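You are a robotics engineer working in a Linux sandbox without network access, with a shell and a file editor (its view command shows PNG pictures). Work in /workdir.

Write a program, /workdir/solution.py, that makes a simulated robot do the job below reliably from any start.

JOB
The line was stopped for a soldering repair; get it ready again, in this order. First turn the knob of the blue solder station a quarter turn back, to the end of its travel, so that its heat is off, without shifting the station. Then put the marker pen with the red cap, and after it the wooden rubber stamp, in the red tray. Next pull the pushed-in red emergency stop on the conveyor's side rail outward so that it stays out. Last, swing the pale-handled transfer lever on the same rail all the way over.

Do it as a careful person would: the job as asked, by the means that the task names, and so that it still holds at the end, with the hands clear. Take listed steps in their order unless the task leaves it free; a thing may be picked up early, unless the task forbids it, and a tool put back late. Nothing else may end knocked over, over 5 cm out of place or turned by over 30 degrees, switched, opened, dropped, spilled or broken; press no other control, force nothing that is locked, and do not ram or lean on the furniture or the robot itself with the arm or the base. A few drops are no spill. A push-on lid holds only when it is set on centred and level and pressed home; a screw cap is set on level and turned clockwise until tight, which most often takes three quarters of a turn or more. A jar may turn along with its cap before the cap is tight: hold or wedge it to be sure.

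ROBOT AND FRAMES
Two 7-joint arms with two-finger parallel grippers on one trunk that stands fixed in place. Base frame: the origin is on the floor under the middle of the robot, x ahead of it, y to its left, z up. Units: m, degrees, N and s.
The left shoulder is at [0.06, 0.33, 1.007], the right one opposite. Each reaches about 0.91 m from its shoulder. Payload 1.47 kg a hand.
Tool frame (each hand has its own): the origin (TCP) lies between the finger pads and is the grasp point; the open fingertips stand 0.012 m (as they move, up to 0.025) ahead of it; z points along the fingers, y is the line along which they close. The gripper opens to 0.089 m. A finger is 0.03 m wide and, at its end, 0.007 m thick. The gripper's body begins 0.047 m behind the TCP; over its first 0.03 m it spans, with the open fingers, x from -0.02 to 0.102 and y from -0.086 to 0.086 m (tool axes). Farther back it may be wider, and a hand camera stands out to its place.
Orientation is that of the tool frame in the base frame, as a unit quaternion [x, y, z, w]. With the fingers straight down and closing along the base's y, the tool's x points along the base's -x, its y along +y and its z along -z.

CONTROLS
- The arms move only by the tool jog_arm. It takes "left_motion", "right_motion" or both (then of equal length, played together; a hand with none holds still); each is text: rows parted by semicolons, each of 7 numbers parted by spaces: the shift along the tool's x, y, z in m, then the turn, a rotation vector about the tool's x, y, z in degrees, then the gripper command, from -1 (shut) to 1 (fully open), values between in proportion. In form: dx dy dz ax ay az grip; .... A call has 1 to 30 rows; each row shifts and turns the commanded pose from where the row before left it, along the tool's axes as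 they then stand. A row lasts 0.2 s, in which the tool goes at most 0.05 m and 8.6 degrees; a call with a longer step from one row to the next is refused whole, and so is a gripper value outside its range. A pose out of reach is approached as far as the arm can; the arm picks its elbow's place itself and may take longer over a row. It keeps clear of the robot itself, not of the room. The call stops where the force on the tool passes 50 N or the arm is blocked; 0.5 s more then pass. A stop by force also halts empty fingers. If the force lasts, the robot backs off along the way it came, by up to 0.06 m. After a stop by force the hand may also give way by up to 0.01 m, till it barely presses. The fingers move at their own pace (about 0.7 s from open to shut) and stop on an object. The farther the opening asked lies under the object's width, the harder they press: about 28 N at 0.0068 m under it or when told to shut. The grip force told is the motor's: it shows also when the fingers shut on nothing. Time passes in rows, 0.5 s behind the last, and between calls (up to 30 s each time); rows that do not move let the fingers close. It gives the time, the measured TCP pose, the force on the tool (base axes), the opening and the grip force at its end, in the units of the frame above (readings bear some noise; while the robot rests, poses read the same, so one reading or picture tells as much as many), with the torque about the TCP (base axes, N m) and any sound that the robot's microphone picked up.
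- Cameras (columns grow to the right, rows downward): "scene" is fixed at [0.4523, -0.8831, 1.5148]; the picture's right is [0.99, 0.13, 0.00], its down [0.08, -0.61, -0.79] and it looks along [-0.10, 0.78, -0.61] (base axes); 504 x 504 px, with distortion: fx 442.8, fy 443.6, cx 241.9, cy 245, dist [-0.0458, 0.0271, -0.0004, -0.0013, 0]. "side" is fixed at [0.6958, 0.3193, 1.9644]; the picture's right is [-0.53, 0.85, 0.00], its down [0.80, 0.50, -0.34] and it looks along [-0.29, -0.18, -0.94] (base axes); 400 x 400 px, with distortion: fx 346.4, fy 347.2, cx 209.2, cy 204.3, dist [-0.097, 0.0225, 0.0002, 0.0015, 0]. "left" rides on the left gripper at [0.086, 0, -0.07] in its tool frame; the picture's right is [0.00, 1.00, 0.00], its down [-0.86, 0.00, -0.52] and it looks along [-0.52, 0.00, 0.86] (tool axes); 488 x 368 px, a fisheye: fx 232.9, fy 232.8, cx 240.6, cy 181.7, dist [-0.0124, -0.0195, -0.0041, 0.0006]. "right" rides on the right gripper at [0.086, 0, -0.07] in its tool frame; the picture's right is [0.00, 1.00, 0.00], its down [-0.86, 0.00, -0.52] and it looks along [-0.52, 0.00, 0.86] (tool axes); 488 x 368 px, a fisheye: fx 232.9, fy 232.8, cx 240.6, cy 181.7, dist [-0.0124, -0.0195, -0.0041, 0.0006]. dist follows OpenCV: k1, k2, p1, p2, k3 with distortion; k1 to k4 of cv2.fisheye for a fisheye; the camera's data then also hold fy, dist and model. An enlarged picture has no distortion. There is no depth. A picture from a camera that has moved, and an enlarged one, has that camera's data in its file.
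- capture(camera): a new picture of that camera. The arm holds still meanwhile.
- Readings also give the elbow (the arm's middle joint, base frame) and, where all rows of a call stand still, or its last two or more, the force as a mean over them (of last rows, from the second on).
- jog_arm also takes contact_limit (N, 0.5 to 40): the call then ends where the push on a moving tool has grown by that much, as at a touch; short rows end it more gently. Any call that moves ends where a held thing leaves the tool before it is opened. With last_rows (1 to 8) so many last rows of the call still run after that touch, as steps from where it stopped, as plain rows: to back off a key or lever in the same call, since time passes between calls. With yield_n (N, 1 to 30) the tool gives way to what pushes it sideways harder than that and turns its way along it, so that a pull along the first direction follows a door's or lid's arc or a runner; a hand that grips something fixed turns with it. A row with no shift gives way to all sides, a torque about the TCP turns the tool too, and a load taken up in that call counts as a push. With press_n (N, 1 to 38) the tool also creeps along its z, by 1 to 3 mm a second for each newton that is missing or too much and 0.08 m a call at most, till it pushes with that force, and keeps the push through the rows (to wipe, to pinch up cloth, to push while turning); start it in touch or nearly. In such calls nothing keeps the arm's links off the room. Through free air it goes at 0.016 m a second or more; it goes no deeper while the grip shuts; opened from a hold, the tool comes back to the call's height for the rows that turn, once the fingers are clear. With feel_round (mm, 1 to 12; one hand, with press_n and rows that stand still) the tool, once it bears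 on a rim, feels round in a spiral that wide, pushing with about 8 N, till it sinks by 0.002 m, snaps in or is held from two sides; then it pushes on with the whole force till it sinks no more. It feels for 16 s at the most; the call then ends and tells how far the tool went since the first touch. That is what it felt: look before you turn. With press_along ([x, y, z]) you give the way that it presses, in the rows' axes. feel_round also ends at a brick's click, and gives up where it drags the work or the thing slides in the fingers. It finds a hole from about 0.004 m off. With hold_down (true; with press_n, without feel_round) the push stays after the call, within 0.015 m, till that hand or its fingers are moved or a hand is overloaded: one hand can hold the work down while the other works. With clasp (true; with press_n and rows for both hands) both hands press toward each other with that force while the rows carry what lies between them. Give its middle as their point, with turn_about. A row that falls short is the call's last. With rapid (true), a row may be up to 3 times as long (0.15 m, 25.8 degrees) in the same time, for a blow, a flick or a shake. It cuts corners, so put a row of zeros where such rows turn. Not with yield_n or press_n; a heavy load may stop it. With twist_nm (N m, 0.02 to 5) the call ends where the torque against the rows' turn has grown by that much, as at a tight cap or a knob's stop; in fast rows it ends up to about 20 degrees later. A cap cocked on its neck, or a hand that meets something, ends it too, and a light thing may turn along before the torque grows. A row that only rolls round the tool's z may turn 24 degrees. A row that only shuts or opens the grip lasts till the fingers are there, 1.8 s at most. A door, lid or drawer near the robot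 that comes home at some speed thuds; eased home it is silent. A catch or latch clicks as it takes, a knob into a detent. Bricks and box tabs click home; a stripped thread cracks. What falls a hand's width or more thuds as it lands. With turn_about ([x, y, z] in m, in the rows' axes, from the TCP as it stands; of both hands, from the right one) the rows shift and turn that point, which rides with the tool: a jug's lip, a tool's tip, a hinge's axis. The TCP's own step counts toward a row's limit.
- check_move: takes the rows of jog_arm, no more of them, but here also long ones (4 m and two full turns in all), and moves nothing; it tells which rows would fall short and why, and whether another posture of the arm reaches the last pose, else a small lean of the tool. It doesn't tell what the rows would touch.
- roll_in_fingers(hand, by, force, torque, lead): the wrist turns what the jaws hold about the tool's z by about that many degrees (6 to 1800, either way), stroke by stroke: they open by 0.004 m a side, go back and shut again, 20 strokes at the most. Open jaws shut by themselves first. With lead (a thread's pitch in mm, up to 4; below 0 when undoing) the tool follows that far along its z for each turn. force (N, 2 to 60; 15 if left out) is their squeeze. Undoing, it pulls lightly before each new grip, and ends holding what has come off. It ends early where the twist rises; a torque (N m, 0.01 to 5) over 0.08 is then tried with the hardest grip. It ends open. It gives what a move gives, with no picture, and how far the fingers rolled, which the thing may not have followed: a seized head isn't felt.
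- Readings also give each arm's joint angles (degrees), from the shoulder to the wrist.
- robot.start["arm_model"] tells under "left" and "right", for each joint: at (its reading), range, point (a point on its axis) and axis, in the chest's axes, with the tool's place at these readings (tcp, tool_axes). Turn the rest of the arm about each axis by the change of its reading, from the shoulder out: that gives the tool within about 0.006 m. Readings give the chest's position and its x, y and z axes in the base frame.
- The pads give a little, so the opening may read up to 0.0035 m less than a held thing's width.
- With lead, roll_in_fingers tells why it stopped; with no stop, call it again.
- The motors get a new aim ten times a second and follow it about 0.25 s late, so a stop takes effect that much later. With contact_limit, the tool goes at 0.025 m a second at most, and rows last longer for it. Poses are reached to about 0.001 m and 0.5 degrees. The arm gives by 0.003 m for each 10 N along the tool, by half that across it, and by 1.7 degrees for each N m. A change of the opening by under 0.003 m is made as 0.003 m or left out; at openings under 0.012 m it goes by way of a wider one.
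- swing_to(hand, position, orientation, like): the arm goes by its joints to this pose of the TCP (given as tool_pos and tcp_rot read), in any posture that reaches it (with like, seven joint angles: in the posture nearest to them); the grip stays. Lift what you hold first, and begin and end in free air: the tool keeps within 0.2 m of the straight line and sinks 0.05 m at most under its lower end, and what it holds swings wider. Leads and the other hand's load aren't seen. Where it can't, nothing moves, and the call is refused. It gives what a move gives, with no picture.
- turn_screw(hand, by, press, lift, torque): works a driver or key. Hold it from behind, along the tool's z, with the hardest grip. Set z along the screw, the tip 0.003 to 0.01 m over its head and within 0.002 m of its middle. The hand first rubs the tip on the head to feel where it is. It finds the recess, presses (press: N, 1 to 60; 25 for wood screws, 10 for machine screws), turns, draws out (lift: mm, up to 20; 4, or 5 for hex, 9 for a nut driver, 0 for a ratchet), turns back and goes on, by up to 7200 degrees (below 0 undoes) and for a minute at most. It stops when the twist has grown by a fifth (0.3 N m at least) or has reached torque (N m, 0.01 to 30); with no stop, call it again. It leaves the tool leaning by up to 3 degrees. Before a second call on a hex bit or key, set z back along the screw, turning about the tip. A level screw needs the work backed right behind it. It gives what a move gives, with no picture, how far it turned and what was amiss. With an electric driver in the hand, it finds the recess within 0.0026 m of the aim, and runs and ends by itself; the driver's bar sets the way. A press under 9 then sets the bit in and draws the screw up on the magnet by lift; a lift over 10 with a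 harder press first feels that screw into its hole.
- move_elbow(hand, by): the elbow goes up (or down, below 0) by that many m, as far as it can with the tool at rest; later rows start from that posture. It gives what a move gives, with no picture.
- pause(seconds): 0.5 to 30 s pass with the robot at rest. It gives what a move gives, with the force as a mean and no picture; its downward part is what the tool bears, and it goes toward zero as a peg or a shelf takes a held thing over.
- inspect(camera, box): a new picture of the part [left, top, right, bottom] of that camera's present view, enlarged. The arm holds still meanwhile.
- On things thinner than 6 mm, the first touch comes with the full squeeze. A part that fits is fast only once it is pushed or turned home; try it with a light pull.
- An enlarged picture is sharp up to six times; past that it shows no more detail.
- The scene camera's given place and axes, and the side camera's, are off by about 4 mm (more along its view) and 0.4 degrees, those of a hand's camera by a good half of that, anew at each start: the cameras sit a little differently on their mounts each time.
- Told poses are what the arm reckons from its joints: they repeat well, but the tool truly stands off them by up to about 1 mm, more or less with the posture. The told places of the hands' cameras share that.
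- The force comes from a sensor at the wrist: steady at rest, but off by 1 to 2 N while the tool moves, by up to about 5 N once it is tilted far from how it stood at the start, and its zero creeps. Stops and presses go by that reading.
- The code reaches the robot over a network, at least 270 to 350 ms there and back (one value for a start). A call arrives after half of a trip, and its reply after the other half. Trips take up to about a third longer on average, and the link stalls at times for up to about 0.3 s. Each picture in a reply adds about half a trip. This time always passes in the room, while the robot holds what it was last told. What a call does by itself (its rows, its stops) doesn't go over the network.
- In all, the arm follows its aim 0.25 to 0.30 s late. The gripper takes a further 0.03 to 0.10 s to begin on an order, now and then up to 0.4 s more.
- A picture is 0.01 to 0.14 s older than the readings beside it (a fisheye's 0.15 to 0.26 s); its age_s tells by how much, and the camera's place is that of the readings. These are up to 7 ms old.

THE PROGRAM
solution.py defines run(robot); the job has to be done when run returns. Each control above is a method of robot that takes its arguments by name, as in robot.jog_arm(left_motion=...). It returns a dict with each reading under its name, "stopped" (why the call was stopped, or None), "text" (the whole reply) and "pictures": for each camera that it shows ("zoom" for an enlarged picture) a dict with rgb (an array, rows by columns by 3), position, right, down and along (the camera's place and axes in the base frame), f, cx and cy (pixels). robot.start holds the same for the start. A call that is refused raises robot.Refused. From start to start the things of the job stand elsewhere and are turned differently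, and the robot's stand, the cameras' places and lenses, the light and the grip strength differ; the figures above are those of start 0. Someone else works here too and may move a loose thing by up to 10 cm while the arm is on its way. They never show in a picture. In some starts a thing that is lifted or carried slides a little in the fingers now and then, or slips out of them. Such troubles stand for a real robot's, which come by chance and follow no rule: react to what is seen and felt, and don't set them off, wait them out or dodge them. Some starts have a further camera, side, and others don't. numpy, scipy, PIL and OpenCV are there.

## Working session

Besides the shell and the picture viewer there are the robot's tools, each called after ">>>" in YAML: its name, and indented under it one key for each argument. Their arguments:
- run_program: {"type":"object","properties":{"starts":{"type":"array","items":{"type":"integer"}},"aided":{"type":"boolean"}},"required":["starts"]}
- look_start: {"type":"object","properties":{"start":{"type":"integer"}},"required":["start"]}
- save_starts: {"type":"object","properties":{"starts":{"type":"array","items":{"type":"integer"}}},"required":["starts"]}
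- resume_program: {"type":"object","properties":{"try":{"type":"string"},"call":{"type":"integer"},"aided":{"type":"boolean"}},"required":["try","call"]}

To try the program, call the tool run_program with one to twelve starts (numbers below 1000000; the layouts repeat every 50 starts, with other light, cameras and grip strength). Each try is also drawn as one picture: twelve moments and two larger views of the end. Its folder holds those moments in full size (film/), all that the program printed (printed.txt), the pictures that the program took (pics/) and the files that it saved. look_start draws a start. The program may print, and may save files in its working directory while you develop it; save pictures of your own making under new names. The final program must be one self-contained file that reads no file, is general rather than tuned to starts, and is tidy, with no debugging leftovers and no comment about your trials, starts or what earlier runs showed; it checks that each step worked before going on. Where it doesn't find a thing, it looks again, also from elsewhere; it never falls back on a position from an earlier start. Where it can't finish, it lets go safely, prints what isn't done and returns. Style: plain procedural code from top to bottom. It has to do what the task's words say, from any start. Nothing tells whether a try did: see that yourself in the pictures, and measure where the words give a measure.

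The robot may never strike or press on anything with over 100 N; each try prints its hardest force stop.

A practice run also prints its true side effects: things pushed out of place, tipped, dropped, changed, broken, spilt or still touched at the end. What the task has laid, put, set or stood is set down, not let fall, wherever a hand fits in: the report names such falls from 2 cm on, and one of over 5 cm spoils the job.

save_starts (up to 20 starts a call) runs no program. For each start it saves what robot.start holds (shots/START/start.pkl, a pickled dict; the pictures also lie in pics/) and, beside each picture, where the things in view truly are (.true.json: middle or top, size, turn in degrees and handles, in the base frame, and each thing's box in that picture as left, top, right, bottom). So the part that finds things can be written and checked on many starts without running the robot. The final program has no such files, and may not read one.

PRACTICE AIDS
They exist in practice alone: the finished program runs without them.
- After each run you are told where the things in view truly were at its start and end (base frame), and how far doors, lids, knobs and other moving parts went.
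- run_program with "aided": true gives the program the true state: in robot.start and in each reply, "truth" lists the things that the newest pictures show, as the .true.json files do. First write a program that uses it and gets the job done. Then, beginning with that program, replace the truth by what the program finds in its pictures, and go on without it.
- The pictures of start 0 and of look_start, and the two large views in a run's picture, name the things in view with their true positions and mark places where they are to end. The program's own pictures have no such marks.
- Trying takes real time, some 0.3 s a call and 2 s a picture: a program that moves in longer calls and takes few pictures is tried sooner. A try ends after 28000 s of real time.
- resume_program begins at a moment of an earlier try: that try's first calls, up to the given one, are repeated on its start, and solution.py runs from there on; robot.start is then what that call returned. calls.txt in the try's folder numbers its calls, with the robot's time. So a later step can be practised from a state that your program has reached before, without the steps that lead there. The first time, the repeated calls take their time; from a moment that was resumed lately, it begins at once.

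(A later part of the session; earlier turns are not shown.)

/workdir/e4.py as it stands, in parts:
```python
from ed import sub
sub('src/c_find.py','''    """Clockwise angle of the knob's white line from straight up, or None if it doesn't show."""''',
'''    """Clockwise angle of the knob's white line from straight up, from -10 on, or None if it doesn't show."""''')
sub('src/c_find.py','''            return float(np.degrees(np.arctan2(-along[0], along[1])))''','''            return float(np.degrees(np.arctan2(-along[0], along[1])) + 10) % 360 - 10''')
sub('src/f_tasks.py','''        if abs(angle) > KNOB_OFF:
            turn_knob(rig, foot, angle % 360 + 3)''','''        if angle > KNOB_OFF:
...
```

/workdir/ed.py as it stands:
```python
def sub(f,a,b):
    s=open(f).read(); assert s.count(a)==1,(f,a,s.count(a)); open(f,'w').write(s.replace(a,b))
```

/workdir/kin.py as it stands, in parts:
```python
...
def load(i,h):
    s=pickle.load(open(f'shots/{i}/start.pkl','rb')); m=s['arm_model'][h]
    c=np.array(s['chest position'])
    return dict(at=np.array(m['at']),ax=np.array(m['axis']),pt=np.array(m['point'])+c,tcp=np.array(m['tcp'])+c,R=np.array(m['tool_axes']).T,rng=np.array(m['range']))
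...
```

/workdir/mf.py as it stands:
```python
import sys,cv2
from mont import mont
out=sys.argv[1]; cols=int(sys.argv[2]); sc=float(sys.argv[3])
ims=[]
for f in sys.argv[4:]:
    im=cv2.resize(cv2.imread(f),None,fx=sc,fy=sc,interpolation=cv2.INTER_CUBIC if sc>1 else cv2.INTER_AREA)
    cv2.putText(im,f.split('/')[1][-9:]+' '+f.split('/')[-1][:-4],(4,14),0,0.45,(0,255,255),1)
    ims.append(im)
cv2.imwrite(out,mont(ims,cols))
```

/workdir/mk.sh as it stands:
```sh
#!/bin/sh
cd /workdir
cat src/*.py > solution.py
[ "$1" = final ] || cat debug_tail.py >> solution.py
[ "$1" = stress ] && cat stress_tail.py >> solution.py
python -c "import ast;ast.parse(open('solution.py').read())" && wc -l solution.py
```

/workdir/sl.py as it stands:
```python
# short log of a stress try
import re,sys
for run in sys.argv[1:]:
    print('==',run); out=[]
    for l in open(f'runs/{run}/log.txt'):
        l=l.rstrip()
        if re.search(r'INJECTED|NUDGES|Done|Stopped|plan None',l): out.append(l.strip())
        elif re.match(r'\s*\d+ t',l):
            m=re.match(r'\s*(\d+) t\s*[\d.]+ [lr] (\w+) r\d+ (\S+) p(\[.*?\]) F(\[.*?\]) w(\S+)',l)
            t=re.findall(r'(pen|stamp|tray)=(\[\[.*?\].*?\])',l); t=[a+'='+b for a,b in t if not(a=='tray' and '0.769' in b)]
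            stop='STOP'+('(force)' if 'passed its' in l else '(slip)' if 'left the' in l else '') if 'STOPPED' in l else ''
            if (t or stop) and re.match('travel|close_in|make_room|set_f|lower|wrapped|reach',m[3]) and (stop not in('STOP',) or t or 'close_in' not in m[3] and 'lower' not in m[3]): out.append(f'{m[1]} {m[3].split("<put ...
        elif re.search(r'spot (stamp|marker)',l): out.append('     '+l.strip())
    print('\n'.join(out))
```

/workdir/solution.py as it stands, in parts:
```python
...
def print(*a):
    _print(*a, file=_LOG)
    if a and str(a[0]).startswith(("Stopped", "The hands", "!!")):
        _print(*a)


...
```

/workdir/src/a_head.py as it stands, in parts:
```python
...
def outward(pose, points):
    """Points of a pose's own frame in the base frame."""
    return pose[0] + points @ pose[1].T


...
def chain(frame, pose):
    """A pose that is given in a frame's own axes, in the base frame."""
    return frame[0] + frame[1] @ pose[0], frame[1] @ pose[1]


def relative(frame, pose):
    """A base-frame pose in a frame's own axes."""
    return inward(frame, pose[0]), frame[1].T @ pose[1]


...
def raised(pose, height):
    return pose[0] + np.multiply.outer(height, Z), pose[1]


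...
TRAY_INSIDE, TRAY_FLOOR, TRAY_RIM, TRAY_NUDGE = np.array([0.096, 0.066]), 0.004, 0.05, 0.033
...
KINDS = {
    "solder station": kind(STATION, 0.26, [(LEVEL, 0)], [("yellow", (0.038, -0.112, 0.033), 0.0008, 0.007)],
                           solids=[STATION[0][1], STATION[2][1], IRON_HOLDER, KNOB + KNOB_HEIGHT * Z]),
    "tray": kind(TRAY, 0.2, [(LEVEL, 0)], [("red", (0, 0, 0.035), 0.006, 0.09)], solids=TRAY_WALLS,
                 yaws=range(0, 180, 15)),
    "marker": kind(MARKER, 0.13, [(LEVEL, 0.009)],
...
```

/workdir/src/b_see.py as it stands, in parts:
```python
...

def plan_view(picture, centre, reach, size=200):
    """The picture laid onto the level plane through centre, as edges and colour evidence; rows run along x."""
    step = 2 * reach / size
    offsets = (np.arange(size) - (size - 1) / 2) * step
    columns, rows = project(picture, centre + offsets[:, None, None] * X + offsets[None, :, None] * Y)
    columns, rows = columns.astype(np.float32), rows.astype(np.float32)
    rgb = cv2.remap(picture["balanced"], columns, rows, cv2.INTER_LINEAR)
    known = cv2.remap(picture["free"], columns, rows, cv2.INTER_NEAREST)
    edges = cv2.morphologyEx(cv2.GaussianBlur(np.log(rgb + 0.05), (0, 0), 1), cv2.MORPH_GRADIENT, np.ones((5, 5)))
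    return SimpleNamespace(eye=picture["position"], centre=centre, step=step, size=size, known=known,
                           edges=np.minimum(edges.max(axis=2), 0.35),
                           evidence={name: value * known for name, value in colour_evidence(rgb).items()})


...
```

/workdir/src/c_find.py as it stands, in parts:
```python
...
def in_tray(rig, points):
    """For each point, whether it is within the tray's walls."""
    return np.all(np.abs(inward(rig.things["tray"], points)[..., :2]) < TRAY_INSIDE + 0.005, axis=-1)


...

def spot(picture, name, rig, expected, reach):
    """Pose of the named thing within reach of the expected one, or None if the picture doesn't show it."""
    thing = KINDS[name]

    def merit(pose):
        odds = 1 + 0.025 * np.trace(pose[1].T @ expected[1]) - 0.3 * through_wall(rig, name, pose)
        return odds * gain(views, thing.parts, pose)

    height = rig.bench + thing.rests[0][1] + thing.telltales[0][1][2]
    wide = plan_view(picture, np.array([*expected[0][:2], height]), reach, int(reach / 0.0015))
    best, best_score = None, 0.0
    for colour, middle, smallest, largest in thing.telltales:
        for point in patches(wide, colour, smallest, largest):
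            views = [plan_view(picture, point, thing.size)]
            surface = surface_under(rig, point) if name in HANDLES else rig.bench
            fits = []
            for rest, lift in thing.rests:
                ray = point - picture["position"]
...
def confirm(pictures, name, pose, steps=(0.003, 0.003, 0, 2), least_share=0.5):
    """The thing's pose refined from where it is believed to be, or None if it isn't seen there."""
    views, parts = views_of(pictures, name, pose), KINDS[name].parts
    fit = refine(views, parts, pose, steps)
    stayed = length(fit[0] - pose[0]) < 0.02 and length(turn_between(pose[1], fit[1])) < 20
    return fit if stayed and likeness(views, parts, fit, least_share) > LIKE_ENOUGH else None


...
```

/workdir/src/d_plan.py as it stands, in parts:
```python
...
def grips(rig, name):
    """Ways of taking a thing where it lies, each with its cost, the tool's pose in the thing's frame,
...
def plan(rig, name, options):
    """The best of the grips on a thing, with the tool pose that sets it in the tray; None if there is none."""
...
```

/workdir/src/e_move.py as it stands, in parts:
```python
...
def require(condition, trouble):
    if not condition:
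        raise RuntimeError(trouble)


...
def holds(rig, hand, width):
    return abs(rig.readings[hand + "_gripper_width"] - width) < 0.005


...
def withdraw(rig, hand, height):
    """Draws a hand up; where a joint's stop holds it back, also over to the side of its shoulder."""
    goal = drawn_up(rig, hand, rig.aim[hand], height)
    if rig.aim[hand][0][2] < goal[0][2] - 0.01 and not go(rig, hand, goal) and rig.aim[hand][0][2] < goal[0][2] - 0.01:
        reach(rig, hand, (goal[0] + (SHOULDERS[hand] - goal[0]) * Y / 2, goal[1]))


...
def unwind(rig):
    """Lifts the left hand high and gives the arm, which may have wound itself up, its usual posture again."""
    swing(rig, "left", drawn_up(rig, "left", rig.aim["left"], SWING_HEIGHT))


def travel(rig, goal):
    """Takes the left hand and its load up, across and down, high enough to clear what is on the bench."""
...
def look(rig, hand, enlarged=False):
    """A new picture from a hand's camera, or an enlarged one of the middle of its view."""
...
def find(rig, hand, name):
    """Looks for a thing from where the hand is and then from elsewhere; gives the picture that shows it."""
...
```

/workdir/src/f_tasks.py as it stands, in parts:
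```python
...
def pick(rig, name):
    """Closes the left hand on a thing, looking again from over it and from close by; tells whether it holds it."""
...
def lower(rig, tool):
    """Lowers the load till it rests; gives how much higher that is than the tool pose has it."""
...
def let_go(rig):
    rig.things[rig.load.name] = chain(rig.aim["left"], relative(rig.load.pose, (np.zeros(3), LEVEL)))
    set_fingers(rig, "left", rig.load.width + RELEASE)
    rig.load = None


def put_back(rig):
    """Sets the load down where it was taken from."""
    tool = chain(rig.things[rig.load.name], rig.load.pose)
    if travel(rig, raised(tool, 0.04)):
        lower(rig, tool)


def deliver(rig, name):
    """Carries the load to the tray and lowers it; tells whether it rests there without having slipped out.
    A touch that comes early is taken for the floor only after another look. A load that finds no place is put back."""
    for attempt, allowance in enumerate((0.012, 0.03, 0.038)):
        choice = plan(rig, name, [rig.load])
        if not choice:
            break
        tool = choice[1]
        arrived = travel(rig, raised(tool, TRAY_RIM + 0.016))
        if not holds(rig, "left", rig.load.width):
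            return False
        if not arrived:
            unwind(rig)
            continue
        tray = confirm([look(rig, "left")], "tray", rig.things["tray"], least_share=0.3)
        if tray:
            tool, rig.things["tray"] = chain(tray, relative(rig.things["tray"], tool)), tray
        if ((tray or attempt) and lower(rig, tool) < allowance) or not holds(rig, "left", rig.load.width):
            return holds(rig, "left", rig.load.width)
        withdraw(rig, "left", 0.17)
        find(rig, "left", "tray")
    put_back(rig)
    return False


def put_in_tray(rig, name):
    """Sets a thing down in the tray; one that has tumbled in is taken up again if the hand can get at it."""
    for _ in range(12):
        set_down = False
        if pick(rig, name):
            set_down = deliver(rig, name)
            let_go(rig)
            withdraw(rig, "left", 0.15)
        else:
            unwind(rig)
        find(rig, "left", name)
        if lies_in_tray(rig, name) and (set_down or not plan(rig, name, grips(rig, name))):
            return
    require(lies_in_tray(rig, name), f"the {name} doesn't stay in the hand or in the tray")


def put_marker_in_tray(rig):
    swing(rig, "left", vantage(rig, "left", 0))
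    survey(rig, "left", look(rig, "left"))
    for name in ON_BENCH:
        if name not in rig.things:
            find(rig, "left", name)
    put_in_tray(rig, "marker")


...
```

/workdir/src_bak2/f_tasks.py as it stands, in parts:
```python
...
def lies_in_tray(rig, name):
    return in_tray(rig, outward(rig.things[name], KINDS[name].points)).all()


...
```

>>> run_program:
  starts: [15,62,69,56,58,60,64,67,53,54]
  aided: true

```text
start 15: the program ran to its end; ended at 166 s after 81 calls; force stops 0; side effects: marker was dropped, not set down; transfer valve lever was not taken as far as it goes; marker pen was let fall 9 cm into its place; picture: runs/015_start15/film.png
truly, at the start (base frame, m): solder station heat knob middle [0.43, 0.478, 0.793], turned to 90.0 degrees (shut 0.0, open 270.0); marker pen middle [0.368, 0.179, 0.774], turned -84.0 degrees; red reject tray top [0.723, 0.149, 0.769], turned 113.0 degrees; rubber stamp middle [0.422, 0.037, 0.803], turned -69.0 degrees; emergency stop middle [0.3, -0.48, 0.774], slid to 0.012 (shut 0.0, open 0.012); transfer lever middle [0.288, -0.26, 0.822], turned to 0.0 degrees (shut 0.0, open 50.0)
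truly, at the end (base frame, m): solder station heat knob middle [0.43, 0.478, 0.793], turned to 90.0 degrees (shut 0.0, open 270.0); marker pen middle [0.714, 0.145, 0.779], turned -87.0 degrees; red reject tray top [0.725, 0.15, 0.769], turned 113.0 degrees; rubber stamp middle [0.765, 0.115, 0.807], turned -66.0 degrees; emergency stop middle [0.3, -0.48, 0.774], slid to 0.012 (shut 0.0, open 0.012); transfer lever middle [0.288, -0.26, 0.822], turned to 0.0 degrees (shut 0.0, open 50.0); solder station middle [0.512, 0.43, 0.833], turned -90.0 degrees; small axial fan middle [0.57, 0.82, 0.843], turned 110.0 degrees; fan impeller middle [0.57, 0.82, 0.811], turned to -0.0 degrees (shut 0.0, open 360.0); red reject tray middle [0.725, 0.15, 0.79], turned 113.0 degrees
truly, parts that move: solder station heat knob turns from 0 (shut) to 270 (open) degrees: 90 at the start, 90 to 90 on the way, 90 at the end; emergency stop slides from 0 (shut) to 12 (open) mm: 12 at the start, 12 to 12 on the way, 12 at the end; transfer lever turns from 0 (shut) to 50 (open) degrees: 0 at the start, 0 to 0 on the way, 0 at the end; fan impeller turns from 0 (shut) to 360 (open) degrees: -0 at the start, -0 to -0 on the way, -0 at the end

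start 62: the program ran to its end; ended at 205 s after 97 calls; force stops 0; side effects: marker was dropped, not set down; transfer valve lever was not taken as far as it goes; marker pen was let fall 6 cm into its place; picture: runs/015_start62/film.png
truly, at the start (base frame, m): solder station heat knob middle [0.381, 0.478, 0.793], turned to 90.0 degrees (shut 0.0, open 270.0); marker pen middle [0.372, -0.028, 0.774], turned 155.0 degrees; red reject tray top [0.826, 0.248, 0.769], turned 133.0 degrees; rubber stamp middle [0.526, -0.015, 0.803], turned 38.0 degrees; emergency stop middle [0.25, -0.48, 0.774], slid to 0.012 (shut 0.0, open 0.012); transfer lever middle [0.238, -0.26, 0.822], turned to 0.0 degrees (shut 0.0, open 50.0)
truly, at the end (base frame, m): solder station heat knob middle [0.381, 0.478, 0.793], turned to 90.0 degrees (shut 0.0, open 270.0); marker pen middle [0.82, 0.26, 0.778], turned 173.0 degrees; red reject tray top [0.828, 0.25, 0.769], turned 133.0 degrees; rubber stamp middle [0.843, 0.197, 0.807], turned -103.0 degrees; emergency stop middle [0.25, -0.48, 0.774], slid to 0.012 (shut 0.0, open 0.012); transfer lever middle [0.238, -0.26, 0.822], turned to 0.0 degrees (shut 0.0, open 50.0); solder station middle [0.462, 0.43, 0.833], turned -90.0 degrees; small axial fan middle [0.52, 0.82, 0.843], turned 110.0 degrees; red reject tray middle [0.828, 0.25, 0.79], turned 133.0 degrees; fan impeller middle [0.52, 0.82, 0.811], turned to -0.0 degrees (shut 0.0, open 360.0)
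truly, parts that move: solder station heat knob turns from 0 (shut) to 270 (open) degrees: 90 at the start, 90 to 90 on the way, 90 at the end; emergency stop slides from 0 (shut) to 12 (open) mm: 12 at the start, 12 to 12 on the way, 12 at the end; transfer lever turns from 0 (shut) to 50 (open) degrees: 0 at the start, 0 to 0 on the way, 0 at the end; fan impeller turns from 0 (shut) to 360 (open) degrees: -0 at the start, -0 to -0 on the way, -0 at the end

start 69: the program ran to its end; ended at 154 s after 70 calls; force stops 0; side effects: transfer valve lever was not taken as far as it goes; picture: runs/015_start69/film.png
truly, at the start (base frame, m): solder station heat knob middle [0.43, 0.478, 0.793], turned to 90.0 degrees (shut 0.0, open 270.0); marker pen middle [0.528, 0.125, 0.774], turned 124.0 degrees; red reject tray top [0.795, 0.211, 0.769], turned 31.0 degrees; rubber stamp middle [0.465, -0.006, 0.803], turned 146.0 degrees; emergency stop middle [0.3, -0.48, 0.774], slid to 0.012 (shut 0.0, open 0.012); transfer lever middle [0.288, -0.26, 0.822], turned to 0.0 degrees (shut 0.0, open 50.0)
truly, at the end (base frame, m): solder station heat knob middle [0.43, 0.478, 0.793], turned to 90.0 degrees (shut 0.0, open 270.0); marker pen middle [0.816, 0.248, 0.778], turned 176.0 degrees; red reject tray top [0.796, 0.211, 0.769], turned 31.0 degrees; rubber stamp middle [0.789, 0.182, 0.785], turned -60.0 degrees; emergency stop middle [0.3, -0.48, 0.774], slid to 0.012 (shut 0.0, open 0.012); transfer lever middle [0.288, -0.26, 0.822], turned to 0.0 degrees (shut 0.0, open 50.0); solder station middle [0.512, 0.43, 0.833], turned -90.0 degrees; small axial fan middle [0.57, 0.82, 0.843], turned 110.0 degrees; fan impeller middle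 [0.57, 0.82, 0.811], turned to -0.0 degrees (shut 0.0, open 360.0); red reject tray middle [0.796, 0.211, 0.79], turned 31.0 degrees
truly, parts that move: solder station heat knob turns from 0 (shut) to 270 (open) degrees: 90 at the start, 90 to 90 on the way, 90 at the end; emergency stop slides from 0 (shut) to 12 (open) mm: 12 at the start, 12 to 12 on the way, 12 at the end; transfer lever turns from 0 (shut) to 50 (open) degrees: 0 at the start, 0 to 0 on the way, 0 at the end; fan impeller turns from 0 (shut) to 360 (open) degrees: -0 at the start, -0 to -0 on the way, -0 at the end

start 56: the program ran to its end; ended at 221 s after 102 calls; force stops 0; side effects: marker was dropped, not set down; transfer valve lever was not taken as far as it goes; marker pen was let fall 8 cm into its place; picture: runs/015_start56/film.png
truly, at the start (base frame, m): solder station heat knob middle [0.38, 0.478, 0.793], turned to 90.0 degrees (shut 0.0, open 270.0); marker pen middle [0.398, 0.263, 0.774], turned 179.0 degrees; red reject tray top [0.805, 0.14, 0.769], turned -161.0 degrees; rubber stamp middle [0.697, -0.021, 0.803], turned -54.0 degrees; emergency stop middle [0.25, -0.48, 0.774], slid to 0.012 (shut 0.0, open 0.012); transfer lever middle [0.238, -0.26, 0.822], turned to 0.0 degrees (shut 0.0, open 50.0); solder station middle [0.462, 0.43, 0.833], turned -90.0 degrees
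truly, at the end (base frame, m): solder station heat knob middle [0.38, 0.478, 0.793], turned to 90.0 degrees (shut 0.0, open 270.0); marker pen middle [0.799, 0.148, 0.777], turned 157.0 degrees; red reject tray top [0.806, 0.14, 0.769], turned -161.0 degrees; rubber stamp middle [0.768, 0.102, 0.807], turned -162.0 degrees; emergency stop middle [0.25, -0.48, 0.774], slid to 0.012 (shut 0.0, open 0.012); transfer lever middle [0.238, -0.26, 0.822], turned to 0.0 degrees (shut 0.0, open 50.0); solder station middle [0.462, 0.43, 0.833], turned -90.0 degrees; small axial fan middle [0.52, 0.82, 0.843], turned 110.0 degrees; fan impeller middle [0.52, 0.82, 0.811], turned to -0.0 degrees (shut 0.0, open 360.0)
truly, parts that move: solder station heat knob turns from 0 (shut) to 270 (open) degrees: 90 at the start, 90 to 90 on the way, 90 at the end; emergency stop slides from 0 (shut) to 12 (open) mm: 12 at the start, 12 to 12 on the way, 12 at the end; transfer lever turns from 0 (shut) to 50 (open) degrees: 0 at the start, 0 to 0 on the way, 0 at the end; fan impeller turns from 0 (shut) to 360 (open) degrees: -0 at the start, -0 to -0 on the way, -0 at the end

start 58: the program ran to its end; ended at 181 s after 89 calls; force stops 0; side effects: marker was dropped, not set down; qc stamp was dropped, not set down; transfer valve lever was not taken as far as it goes; marker pen was let fall 8 cm into its place; rubber stamp was let fall 6 cm into its place; picture: runs/015_start58/film.png
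truly, at the start (base frame, m): solder station heat knob middle [0.38, 0.478, 0.793], turned to 90.0 degrees (shut 0.0, open 270.0); marker pen middle [0.373, 0.035, 0.774], turned 119.0 degrees; red reject tray top [0.682, 0.366, 0.769], turned 55.0 degrees; rubber stamp middle [0.591, 0.057, 0.803], turned -152.0 degrees; emergency stop middle [0.25, -0.48, 0.774], slid to 0.012 (shut 0.0, open 0.012); transfer lever middle [0.238, -0.26, 0.822], turned to 0.0 degrees (shut 0.0, open 50.0); solder station middle [0.462, 0.43, 0.833], turned -90.0 degrees; red reject tray middle [0.682, 0.366, 0.79], turned 55.0 degrees
truly, at the end (base frame, m): solder station heat knob middle [0.38, 0.478, 0.793], turned to 90.0 degrees (shut 0.0, open 270.0); marker pen middle [0.69, 0.38, 0.779], turned -165.0 degrees; red reject tray top [0.683, 0.366, 0.769], turned 55.0 degrees; rubber stamp middle [0.714, 0.328, 0.816], turned -169.0 degrees; emergency stop middle [0.25, -0.48, 0.774], slid to 0.012 (shut 0.0, open 0.012); transfer lever middle [0.238, -0.26, 0.822], turned to 0.0 degrees (shut 0.0, open 50.0); solder station middle [0.462, 0.43, 0.833], turned -90.0 degrees; red reject tray middle [0.683, 0.366, 0.79], turned 55.0 degrees; small axial fan middle [0.52, 0.82, 0.843], turned 110.0 degrees; fan impeller middle [0.52, 0.82, 0.811], turned to -0.0 degrees (shut 0.0, open 360.0)
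truly, parts that move: solder station heat knob turns from 0 (shut) to 270 (open) degrees: 90 at the start, 90 to 90 on the way, 90 at the end; emergency stop slides from 0 (shut) to 12 (open) mm: 12 at the start, 12 to 12 on the way, 12 at the end; transfer lever turns from 0 (shut) to 50 (open) degrees: 0 at the start, 0 to 0 on the way, 0 at the end; fan impeller turns from 0 (shut) to 360 (open) degrees: -0 at the start, -0 to -0 on the way, -0 at the end

start 60: the program ran to its end; ended at 315 s after 151 calls; force stops 0; side effects: marker was dropped, not set down; transfer valve lever was not taken as far as it goes; marker pen was let fall 6 cm into its place; picture: runs/015_start60/film.png
truly, at the start (base frame, m): solder station heat knob middle [0.431, 0.528, 0.793], turned to 90.0 degrees (shut 0.0, open 270.0); marker pen middle [0.416, 0.105, 0.774], turned -113.0 degrees; red reject tray top [0.623, 0.243, 0.769], turned -97.0 degrees; rubber stamp middle [0.767, 0.051, 0.803], turned -145.0 degrees; emergency stop middle [0.3, -0.43, 0.774], slid to 0.012 (shut 0.0, open 0.012); transfer lever middle [0.288, -0.21, 0.822], turned to 0.0 degrees (shut 0.0, open 50.0); red reject tray middle [0.623, 0.243, 0.79], turned -97.0 degrees; solder station middle [0.512, 0.48, 0.833], turned -90.0 degrees
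truly, at the end (base frame, m): marker pen middle [0.633, 0.24, 0.778], turned -78.0 degrees; red reject tray top [0.623, 0.243, 0.769], turned -98.0 degrees; rubber stamp middle [0.663, 0.155, 0.853], turned -168.0 degrees; emergency stop middle [0.3, -0.43, 0.774], slid to 0.012 (shut 0.0, open 0.012); transfer lever middle [0.288, -0.21, 0.822], turned to 0.0 degrees (shut 0.0, open 50.0); solder station middle [0.512, 0.48, 0.833], turned -90.0 degrees; red reject tray middle [0.623, 0.243, 0.79], turned -98.0 degrees; small axial fan middle [0.57, 0.87, 0.843], turned 110.0 degrees
truly, parts that move: solder station heat knob turns from 0 (shut) to 270 (open) degrees: 90 at the start, 90 to 90 on the way, 90 at the end; emergency stop slides from 0 (shut) to 12 (open) mm: 12 at the start, 12 to 12 on the way, 12 at the end; transfer lever turns from 0 (shut) to 50 (open) degrees: 0 at the start, 0 to 0 on the way, 0 at the end

start 64: the program ran to its end; ended at 257 s after 115 calls; force stops 0; side effects: marker was dropped, not set down; transfer valve lever was not taken as far as it goes; marker pen was let fall 8 cm into its place; picture: runs/015_start64/film.png
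truly, at the start (base frame, m): solder station heat knob middle [0.431, 0.578, 0.793], turned to 90.0 degrees (shut 0.0, open 270.0); marker pen middle [0.452, 0.208, 0.774], turned -112.0 degrees; red reject tray top [0.75, 0.325, 0.769], turned -81.0 degrees; rubber stamp middle [0.607, 0.112, 0.803], turned -136.0 degrees; emergency stop middle [0.3, -0.38, 0.774], slid to 0.012 (shut 0.0, open 0.012); transfer lever middle [0.288, -0.16, 0.822], turned to 0.0 degrees (shut 0.0, open 50.0); solder station middle [0.512, 0.53, 0.833], turned -90.0 degrees; red reject tray middle [0.75, 0.325, 0.79], turned -81.0 degrees
truly, at the end (base frame, m): solder station heat knob middle [0.431, 0.578, 0.793], turned to 90.0 degrees (shut 0.0, open 270.0); marker pen middle [0.765, 0.305, 0.779], turned -121.0 degrees; red reject tray top [0.75, 0.325, 0.769], turned -81.0 degrees; rubber stamp middle [0.747, 0.379, 0.785], turned -53.0 degrees; emergency stop middle [0.3, -0.38, 0.774], slid to 0.012 (shut 0.0, open 0.012); transfer lever middle [0.288, -0.16, 0.822], turned to 0.0 degrees (shut 0.0, open 50.0); solder station middle [0.512, 0.53, 0.833], turned -90.0 degrees; red reject tray middle [0.75, 0.325, 0.79], turned -81.0 degrees
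truly, parts that move: solder station heat knob turns from 0 (shut) to 270 (open) degrees: 90 at the start, 90 to 90 on the way, 90 at the end; emergency stop slides from 0 (shut) to 12 (open) mm: 12 at the start, 12 to 12 on the way, 12 at the end; transfer lever turns from 0 (shut) to 50 (open) degrees: 0 at the start, 0 to 0 on the way, 0 at the end

start 67: the program ran to its end; ended at 258 s after 119 calls; force stops 0; side effects: marker was dropped, not set down; qc stamp was dropped, not set down; transfer valve lever was not taken as far as it goes; marker pen was let fall 6 cm into its place; rubber stamp was let fall 7 cm into its place; picture: runs/015_start67/film.png
truly, at the start (base frame, m): solder station heat knob middle [0.43, 0.528, 0.793], turned to 90.0 degrees (shut 0.0, open 270.0); marker pen middle [0.56, 0.138, 0.774], turned -67.0 degrees; red reject tray top [0.824, 0.249, 0.769], turned 77.0 degrees; rubber stamp middle [0.433, 0.169, 0.803], turned 104.0 degrees; emergency stop middle [0.3, -0.43, 0.774], slid to 0.012 (shut 0.0, open 0.012); transfer lever middle [0.288, -0.21, 0.822], turned to 0.0 degrees (shut 0.0, open 50.0)
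truly, at the end (base frame, m): solder station heat knob middle [0.43, 0.528, 0.793], turned to 90.0 degrees (shut 0.0, open 270.0); marker pen middle [0.822, 0.236, 0.777], turned 37.0 degrees; red reject tray top [0.824, 0.249, 0.769], turned 77.0 degrees; rubber stamp middle [0.817, 0.295, 0.785], turned 78.0 degrees; emergency stop middle [0.3, -0.43, 0.774], slid to 0.012 (shut 0.0, open 0.012); transfer lever middle [0.288, -0.21, 0.822], turned to 0.0 degrees (shut 0.0, open 50.0); solder station middle [0.512, 0.48, 0.833], turned -90.0 degrees; red reject tray middle [0.824, 0.249, 0.79], turned 77.0 degrees; small axial fan middle [0.57, 0.87, 0.843], turned 110.0 degrees
truly, parts that move: solder station heat knob turns from 0 (shut) to 270 (open) degrees: 90 at the start, 90 to 90 on the way, 90 at the end; emergency stop slides from 0 (shut) to 12 (open) mm: 12 at the start, 12 to 12 on the way, 12 at the end; transfer lever turns from 0 (shut) to 50 (open) degrees: 0 at the start, 0 to 0 on the way, 0 at the end

start 53: the program ran to its end; ended at 220 s after 105 calls; force stops 0; side effects: marker was dropped, not set down; transfer valve lever was not taken as far as it goes; marker pen was let fall 8 cm into its place; picture: runs/015_start53/film.png
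truly, at the start (base frame, m): solder station heat knob middle [0.43, 0.578, 0.793], turned to 90.0 degrees (shut 0.0, open 270.0); marker pen middle [0.455, 0.273, 0.774], turned -157.0 degrees; red reject tray top [0.716, 0.492, 0.769], turned -19.0 degrees; rubber stamp middle [0.511, 0.114, 0.803], turned 138.0 degrees; emergency stop middle [0.3, -0.38, 0.774], slid to 0.012 (shut 0.0, open 0.012); transfer lever middle [0.288, -0.16, 0.822], turned to 0.0 degrees (shut 0.0, open 50.0); solder station middle [0.512, 0.53, 0.833], turned -90.0 degrees
truly, at the end (base frame, m): solder station heat knob middle [0.43, 0.578, 0.793], turned to 90.0 degrees (shut 0.0, open 270.0); marker pen middle [0.713, 0.481, 0.778], turned -180.0 degrees; red reject tray top [0.717, 0.494, 0.769], turned -19.0 degrees; rubber stamp middle [0.685, 0.523, 0.785], turned 72.0 degrees; emergency stop middle [0.3, -0.38, 0.774], slid to 0.012 (shut 0.0, open 0.012); transfer lever middle [0.288, -0.16, 0.822], turned to 0.0 degrees (shut 0.0, open 50.0); solder station middle [0.512, 0.53, 0.833], turned -90.0 degrees; red reject tray middle [0.717, 0.494, 0.79], turned -19.0 degrees
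truly, parts that move: solder station heat knob turns from 0 (shut) to 270 (open) degrees: 90 at the start, 90 to 90 on the way, 90 at the end; emergency stop slides from 0 (shut) to 12 (open) mm: 12 at the start, 12 to 12 on the way, 12 at the end; transfer lever turns from 0 (shut) to 50 (open) degrees: 0 at the start, 0 to 0 on the way, 0 at the end; fan impeller turns from 0 (shut) to 360 (open) degrees: -0 at the start, -0 to -0 on the way, -0 at the end
solution.py:1322: RuntimeWarning: invalid value encountered in arccos
  np.degrees(np.arccos(-r[1][1][2, 2])), wound("left", r[1])[1], r[1][0], inward(a[0].things["tray"], r[1][0])))

start 54: the program ran to its end; ended at 145 s after 75 calls; force stops 0; side effects: transfer valve lever was not taken as far as it goes; picture: runs/015_start54/film.png
truly, at the start (base frame, m): solder station heat knob middle [0.38, 0.578, 0.793], turned to 90.0 degrees (shut 0.0, open 270.0); marker pen middle [0.364, 0.096, 0.774], turned 153.0 degrees; red reject tray top [0.679, 0.22, 0.769], turned -29.0 degrees; rubber stamp middle [0.574, 0.063, 0.803], turned -104.0 degrees; emergency stop middle [0.25, -0.38, 0.774], slid to 0.012 (shut 0.0, open 0.012); transfer lever middle [0.238, -0.16, 0.822], turned to 0.0 degrees (shut 0.0, open 50.0)
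truly, at the end (base frame, m): solder station heat knob middle [0.38, 0.578, 0.793], turned to 90.0 degrees (shut 0.0, open 270.0); marker pen middle [0.686, 0.232, 0.778], turned 171.0 degrees; red reject tray top [0.679, 0.22, 0.769], turned -29.0 degrees; rubber stamp middle [0.709, 0.176, 0.807], turned -29.0 degrees; emergency stop middle [0.25, -0.38, 0.774], slid to 0.012 (shut 0.0, open 0.012); transfer lever middle [0.238, -0.16, 0.822], turned to 0.0 degrees (shut 0.0, open 50.0); solder station middle [0.462, 0.53, 0.833], turned -90.0 degrees; red reject tray middle [0.679, 0.22, 0.79], turned -29.0 degrees
truly, parts that move: solder station heat knob turns from 0 (shut) to 270 (open) degrees: 90 at the start, 90 to 90 on the way, 90 at the end; emergency stop slides from 0 (shut) to 12 (open) mm: 12 at the start, 12 to 12 on the way, 12 at the end; transfer lever turns from 0 (shut) to 50 (open) degrees: 0 at the start, 0 to 0 on the way, 0 at the end
```

```bash
cd /workdir && python sl.py 015_start60 | cut -c1-190 | tail -52; grep -c "unwind" runs/015*/log.txt; grep -h "REFUSED\|Stopped" runs/015*/log.txt
```

```text
     spot marker [0.4152 0.1037 0.7744] yaw -115.5 err [ 1.2 -2.3] like 0.92
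     spot marker [0.4152 0.1044 0.7744] yaw -115.0 err [ 1.2 -1.6] like 0.90
27 set_fingers<pick p[0.4153, 0.1063, 0.7919] w0.0165  pen=[[0.414, 0.107, 0.774], -115.0, 1]
INJECTED DROP at row 4
28 travel<deliver p[0.4318, 0.1159, 0.8876] w0.0295  pen=[[0.415, 0.11, 0.774], -116.0, 0]
     spot marker [0.4167 0.1067 0.7743] yaw -116.0 err [ 1.7 -3.3] like 0.90
     spot marker [0.4165 0.108  0.7743] yaw -116.0 err [ 1.5 -2. ] like 0.90
40 set_fingers<pick p[0.4162, 0.109, 0.7923] w0.0165  pen=[[0.415, 0.11, 0.774], -116.0, 1]
INJECTED DROP at row 15
41 travel<deliver p[0.6352, 0.241, 0.861] w0.0295  pen=[[0.637, 0.245, 0.778], -78.0, 18]
     spot marker [0.6399 0.2427 0.7781] yaw -78.0 err [ 2.9 -2.3] like 0.93
     spot marker [0.6391 0.2443 0.7781] yaw -77.5 err [ 2.1 -0.7] like 0.83
53 set_fingers<pick p[0.6391, 0.2438, 0.7961] w0.0165  pen=[[0.637, 0.245, 0.779], -77.0, 17]
54 travel<deliver p[0.6352, 0.2399, 0.862] w0.0165  pen=[[0.634, 0.241, 0.844], -77.0, 17]
56 lower<deliver p[0.634, 0.2393, 0.8043] w0.0165  pen=[[0.632, 0.24, 0.787], -78.0, 17]
57 lower<deliver p[0.6343, 0.2391, 0.7959] w0.0165 STOP pen=[[0.633, 0.24, 0.778], -78.0, 17]
58 set_fingers<let_go p[0.6343, 0.2392, 0.7959] w0.0295  pen=[[0.633, 0.24, 0.778], -78.0, 18]
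     spot marker [0.6352 0.2384 0.7782] yaw -77.5 err [ 2.2 -1.6] like 0.93
Done: marker
     spot stamp [0.7683 0.0494 0.7652] yaw -145.0 err [ 1.3 -1.6] like 0.92
66 set_fingers<pick p[0.766, 0.0513, 0.8285] w0.0315  stamp=[[0.766, 0.05, 0.803], -145.0, 0]
INJECTED DROP at row 8
67 travel<deliver p[0.6276, 0.1647, 0.8982] w0.0435  tray=[[0.623, 0.243, 0.79], -98.0, 0] stamp=[[0.691, 0.117, 0.803], -158.0, 0]
     spot stamp [0.6932 0.1156 0.7652] yaw -159.0 err [ 2.2 -1.4] like 0.89
     spot stamp [0.6931 0.1162 0.7652] yaw -160.0 err [ 2.1 -0.8] like 0.97
76 set_fingers<pick p[0.6907, 0.1173, 0.829] w0.0315  stamp=[[0.691, 0.117, 0.804], -158.0, 0]
INJECTED DROP at row 8
77 travel<deliver p[0.6301, 0.1669, 0.8991] w0.0435  stamp=[[0.66, 0.154, 0.853], -164.0, 0]
     spot stamp [0.6632 0.1535 0.7692] yaw -168.0 err [ 1.2 -3.5] like 0.81
     spot stamp [0.7034 0.1712 0.7992] yaw 21.0 LYING err [41.4 14.2] like 0.75
plan None
     spot stamp [0.6757 0.1603 0.7692] yaw -159.0 err [13.7  3.3] like 0.88
     spot stamp [0.657  0.1419 0.7692] yaw -167.0 err [ -5.  -15.1] like 0.80
90 travel<pick p[0.6569, 0.1425, 0.8833] w0.0555  stamp=[[0.663, 0.155, 0.853], -168.0, 0]
     spot stamp [0.6512 0.1523 0.7692] yaw -178.5 err [-11.8  -2.7] like 0.73
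     spot stamp [0.6361 0.1566 0.7692] yaw 168.0 err [-26.9   1.6] like 0.70
     spot stamp [0.6621 0.1543 0.7692] yaw -165.0 err [-0.9 -0.7] like 0.76
     spot stamp [0.6753 0.1538 0.7692] yaw -160.0 err [12.3 -1.2] like 0.72
     spot stamp [0.6558 0.1424 0.7692] yaw -166.0 err [ -7.2 -12.6] like 0.84
     spot stamp [0.6357 0.1543 0.7692] yaw 166.5 err [-27.3  -0.7] like 0.75
     spot stamp [0.6613 0.1553 0.7692] yaw -168.0 err [-1.7  0.3] like 0.76
     spot stamp [0.676  0.1518 0.7692] yaw -159.0 err [13.  -3.2] like 0.76
     spot stamp [0.6558 0.1422 0.7692] yaw -166.0 err [ -7.2 -12.8] like 0.85
     spot stamp [0.6361 0.1537 0.7692] yaw 167.0 err [-26.9  -1.3] like 0.77
     spot stamp [0.657  0.1548 0.7692] yaw -172.0 err [-6.  -0.2] like 0.74
     spot stamp [0.6758 0.1527 0.7692] yaw -153.5 err [12.8 -2.3] like 0.75
     spot stamp [0.6567 0.1407 0.7692] yaw -165.0 err [ -6.3 -14.3] like 0.86
     spot stamp [0.6351 0.1538 0.7692] yaw 167.0 err [-27.9  -1.2] like 0.77
     spot stamp [0.662  0.1558 0.7692] yaw -167.5 err [-1.   0.8] like 0.78
     spot stamp [0.6756 0.153  0.7692] yaw -153.0 err [12.6 -2. ] like 0.74
     spot stamp [0.6565 0.1411 0.7692] yaw -165.0 err [ -6.5 -13.9] like 0.85
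Done: stamp
runs/015_start15/log.txt:2
runs/015_start53/log.txt:4
runs/015_start54/log.txt:2
runs/015_start56/log.txt:6
runs/015_start58/log.txt:8
runs/015_start60/log.txt:26
runs/015_start62/log.txt:2
runs/015_start64/log.txt:8
runs/015_start67/log.txt:8
runs/015_start69/log.txt:2
```

```bash
cd /workdir && python - <<'EOF'
import re
s=open('src/f_tasks.py').read()
a=s.index('def deliver('); b=s.index('def put_marker_in_tray')
new='''def deliver(rig, name):
    """Carries the load to the tray and lowers it there, unless it slips out; one that finds no place is put back.
    A touch that comes early is taken for the floor only after another look."""
    for attempt, allowance in enumerate((0.012, 0.03, 0.038)):
        choice = plan(rig, name, [rig.load])
        if not choice:
            break
        tool = choice[1]
        arrived = travel(rig, raised(tool, TRAY_RIM + 0.016))
        if not holds(rig, "left", rig.load.width):
            return
        if not arrived:
            unwind(rig)
            continue
        tray = confirm([look(rig, "left")], "tray", rig.things["tray"], least_share=0.3)
        if tray:
            tool, rig.things["tray"] = chain(tray, relative(rig.things["tray"], tool)), tray
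        if ((tray or attempt) and lower(rig, tool) < allowance) or not holds(rig, "left", rig.load.width):
            return
        withdraw(rig, "left", 0.17)
        find(rig, "left", "tray")
    put_back(rig)


def put_in_tray(rig, name):
    """Takes a thing to the tray until it is seen inside, or leaning there where the hand can't set it right."""
    for _ in range(12):
        if pick(rig, name):
            deliver(rig, name)
            let_go(rig)
            withdraw(rig, "left", 0.15)
        else:
            unwind(rig)
        find(rig, "left", name)
        wholly_inside = in_tray(rig, outward(rig.things[name], KINDS[name].points)).all()
        if wholly_inside or (lies_in_tray(rig, name) and not plan(rig, name, grips(rig, name))):
            return
    require(lies_in_tray(rig, name), f"the {name} doesn't stay in the hand or in the tray")


'''
open('src/f_tasks.py','w').write(s[:a]+new+s[b:])
EOF
for s in 15 62 56 58 64 67 53; do echo "== $s"; python sl.py 015_start$s | grep -E "INJ|NUDG|None|Done|STOP|make_room" | grep -v "lower<" | cut -c1-170 | awk '{printf "%s | ", $0} END {print ""}' | sed 's/INJECTED DROP at row/D/g; s/  */ /g'; done
```

```text
== 15
 spot stamp None | spot stamp None | spot stamp None | D 13 | D 10 | 37 close_in<pick p[0.6995, 0.1492, 0.7949] w0.0408 STOP pen=[[0.7, 0.146, 0.779], -87.0, 72] | Done: marker | D 12 | D 10 | Done: stamp | 
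== 62
 spot marker None | spot marker None | spot marker None | D 20 | 20 travel<deliver p[0.3644, -0.0249, 0.877] w0.0000 STOP(slip) pen=[[0.374, -0.027, 0.774], 155.0, 0] | D 27 | Done: marker | D 11 | D 6 | D 17 | Done: stamp | 
== 56
17 close_in<pick p[0.3895, 0.2635, 0.7926] w0.0409 STOP tray=[[0.805, 0.14, 0.79], -161.0, 0] | D 18 | 30 close_in<pick p[0.7447, 0.1338, 0.797] w0.0409 STOP pen=[[0.761, 0.133, 0.803], -178.0, 65] | D 6 | D 7 | 54 close_in<pick p[0.7717, 0.1469, 0.7965] w0.0409 STOP pen=[[0.78, 0.146, 0.777], 172.0, 18] tray=[[0.806, 0.14, 0.79], -161.0, 0] | Done: marker | D 5 | D 26 | Done: stamp | 
== 58
 spot marker None | spot marker None | spot marker None | D 9 | D 14 | D 15 | 55 close_in<pick p[0.691, 0.3762, 0.793] w0.0409 STOP pen=[[0.691, 0.377, 0.779], -165.0, 54] | Done: marker | D 16 | D 10 | plan None | Done: stamp | 
== 64
D 20 | D 9 | 40 close_in<pick p[0.7555, 0.3099, 0.7956] w0.0409 STOP pen=[[0.756, 0.315, 0.777], -118.0, 18] | Done: marker | D 11 | D 12 | D 15 | spot marker None | 88 close_in<pick p[0.7506, 0.3058, 0.7841] w0.0888 STOP pen=[[0.761, 0.307, 0.779], -123.0, 40] stamp=[[0.754, 0.309, 0.795], -150.0, 73] | D 7 | spot marker None | plan None | 104 close_in<pick p[0.746, 0.3322, 0.7936] w0.0848 STOP pen=[[0.763, 0.305, 0.779], -121.0, 81] stamp=[[0.772, 0.322, 0.794], -111.0, 75] | Done: stamp | 
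== 67
D 21 | D 9 | 37 close_in<pick p[0.8311, 0.247, 0.7977] w0.0408 STOP pen=[[0.838, 0.251, 0.777], 38.0, 54] tray=[[0.825, 0.249, 0.79], 77.0, 0] | Done: marker | D 18 | D 7 | D 13 | spot stamp None | D 22 | Done: stamp | 
== 53
D 17 | D 10 | Done: marker | spot marker None | D 11 | spot marker None | D 23 | D 9 | D 7 | Done: stamp | 
```

```bash
cd /workdir && ./mk.sh final && awk 'length>120 {print FILENAME": "FNR": "length}' solution.py; python - <<'EOF'
import ast,collections
t=ast.parse(open('solution.py').read())
defs=[]
for n in t.body:
    if isinstance(n,ast.FunctionDef): defs.append(n.name)
    if isinstance(n,ast.Assign):
        for x in n.targets:
            defs+=[y.id for y in ast.walk(x) if isinstance(y,ast.Name)]
loads=collections.Counter(y.id for y in ast.walk(t) if isinstance(y,ast.Name) and isinstance(y.ctx,ast.Load))
print('unused',[d for d in defs if not loads[d]])
import builtins
for n in t.body:
    if isinstance(n,ast.FunctionDef):
        st={y.id for y in ast.walk(n) if isinstance(y,ast.Name) and isinstance(y.ctx,ast.Store)}|{a.arg for y in ast.walk(n) if isinstance(y,ast.arguments) for a in y.args}|{y.name for y in ast.walk(n) if isinstance(y,(ast.FunctionDef,ast.ExceptHandler)) and y is not n}
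        ld={y.id for y in ast.walk(n) if isinstance(y,ast.Name) and isinstance(y.ctx,ast.Load)}
        if st-ld-{'_',None}: print(n.name,'unused locals',st-ld-{'_'})
        und=ld-st-set(defs)-set(dir(builtins))-{'np','cv2','Rotation','product','SimpleNamespace'}
        if und: print(n.name,'undefined',und)
        sh=(st&set(defs))
        if sh: print(n.name,'shadows',sh)
EOF
```

```text
1215 solution.py
unused ['run']
plan_view shadows {'reach'}
spot shadows {'reach'}
follow undefined {'limits'}
go undefined {'limits'}
```

```bash
cd /workdir && sed -i 's/def plan_view(picture, centre, reach, size=200)/def plan_view(picture, centre, half_width, size=200)/; s/step = 2 \* reach \/ size/step = 2 * half_width \/ size/' src/b_see.py && python - <<'EOF'
from ed import sub
sub('src/c_find.py','''def spot(picture, name, rig, expected, reach):
    """Pose of the named thing within reach of the expected one, or None if the picture doesn't show it."""''','''def spot(picture, name, rig, expected, half_width):
    """Pose of the named thing in a square round the expected one, or None if the picture doesn't show it."""''')
sub('src/c_find.py','''height]), reach, int(reach / 0.0015))''','''height]), half_width, int(half_width / 0.0015))''')
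EOF
./mk.sh && ls runs/014_start103/pics | head -14 | tr '\n' ' ' && python mf.py v/a.png 2 1.5 runs/014_start103/pics/000_scene.png $(ls runs/014_start103/pics/*_left.png | sed -n '4p;8p') $(ls runs/014_start102/pics/*_left.png | sed -n '7p')
```

```text
1342 solution.py
000_left.json 000_left.png 000_right.json 000_right.png 000_scene.json 000_scene.png 000_side.json 000_side.png 002_left.json 002_left.png 007_left.json 007_left.png 009_zoom.json 009_zoom.png 
```

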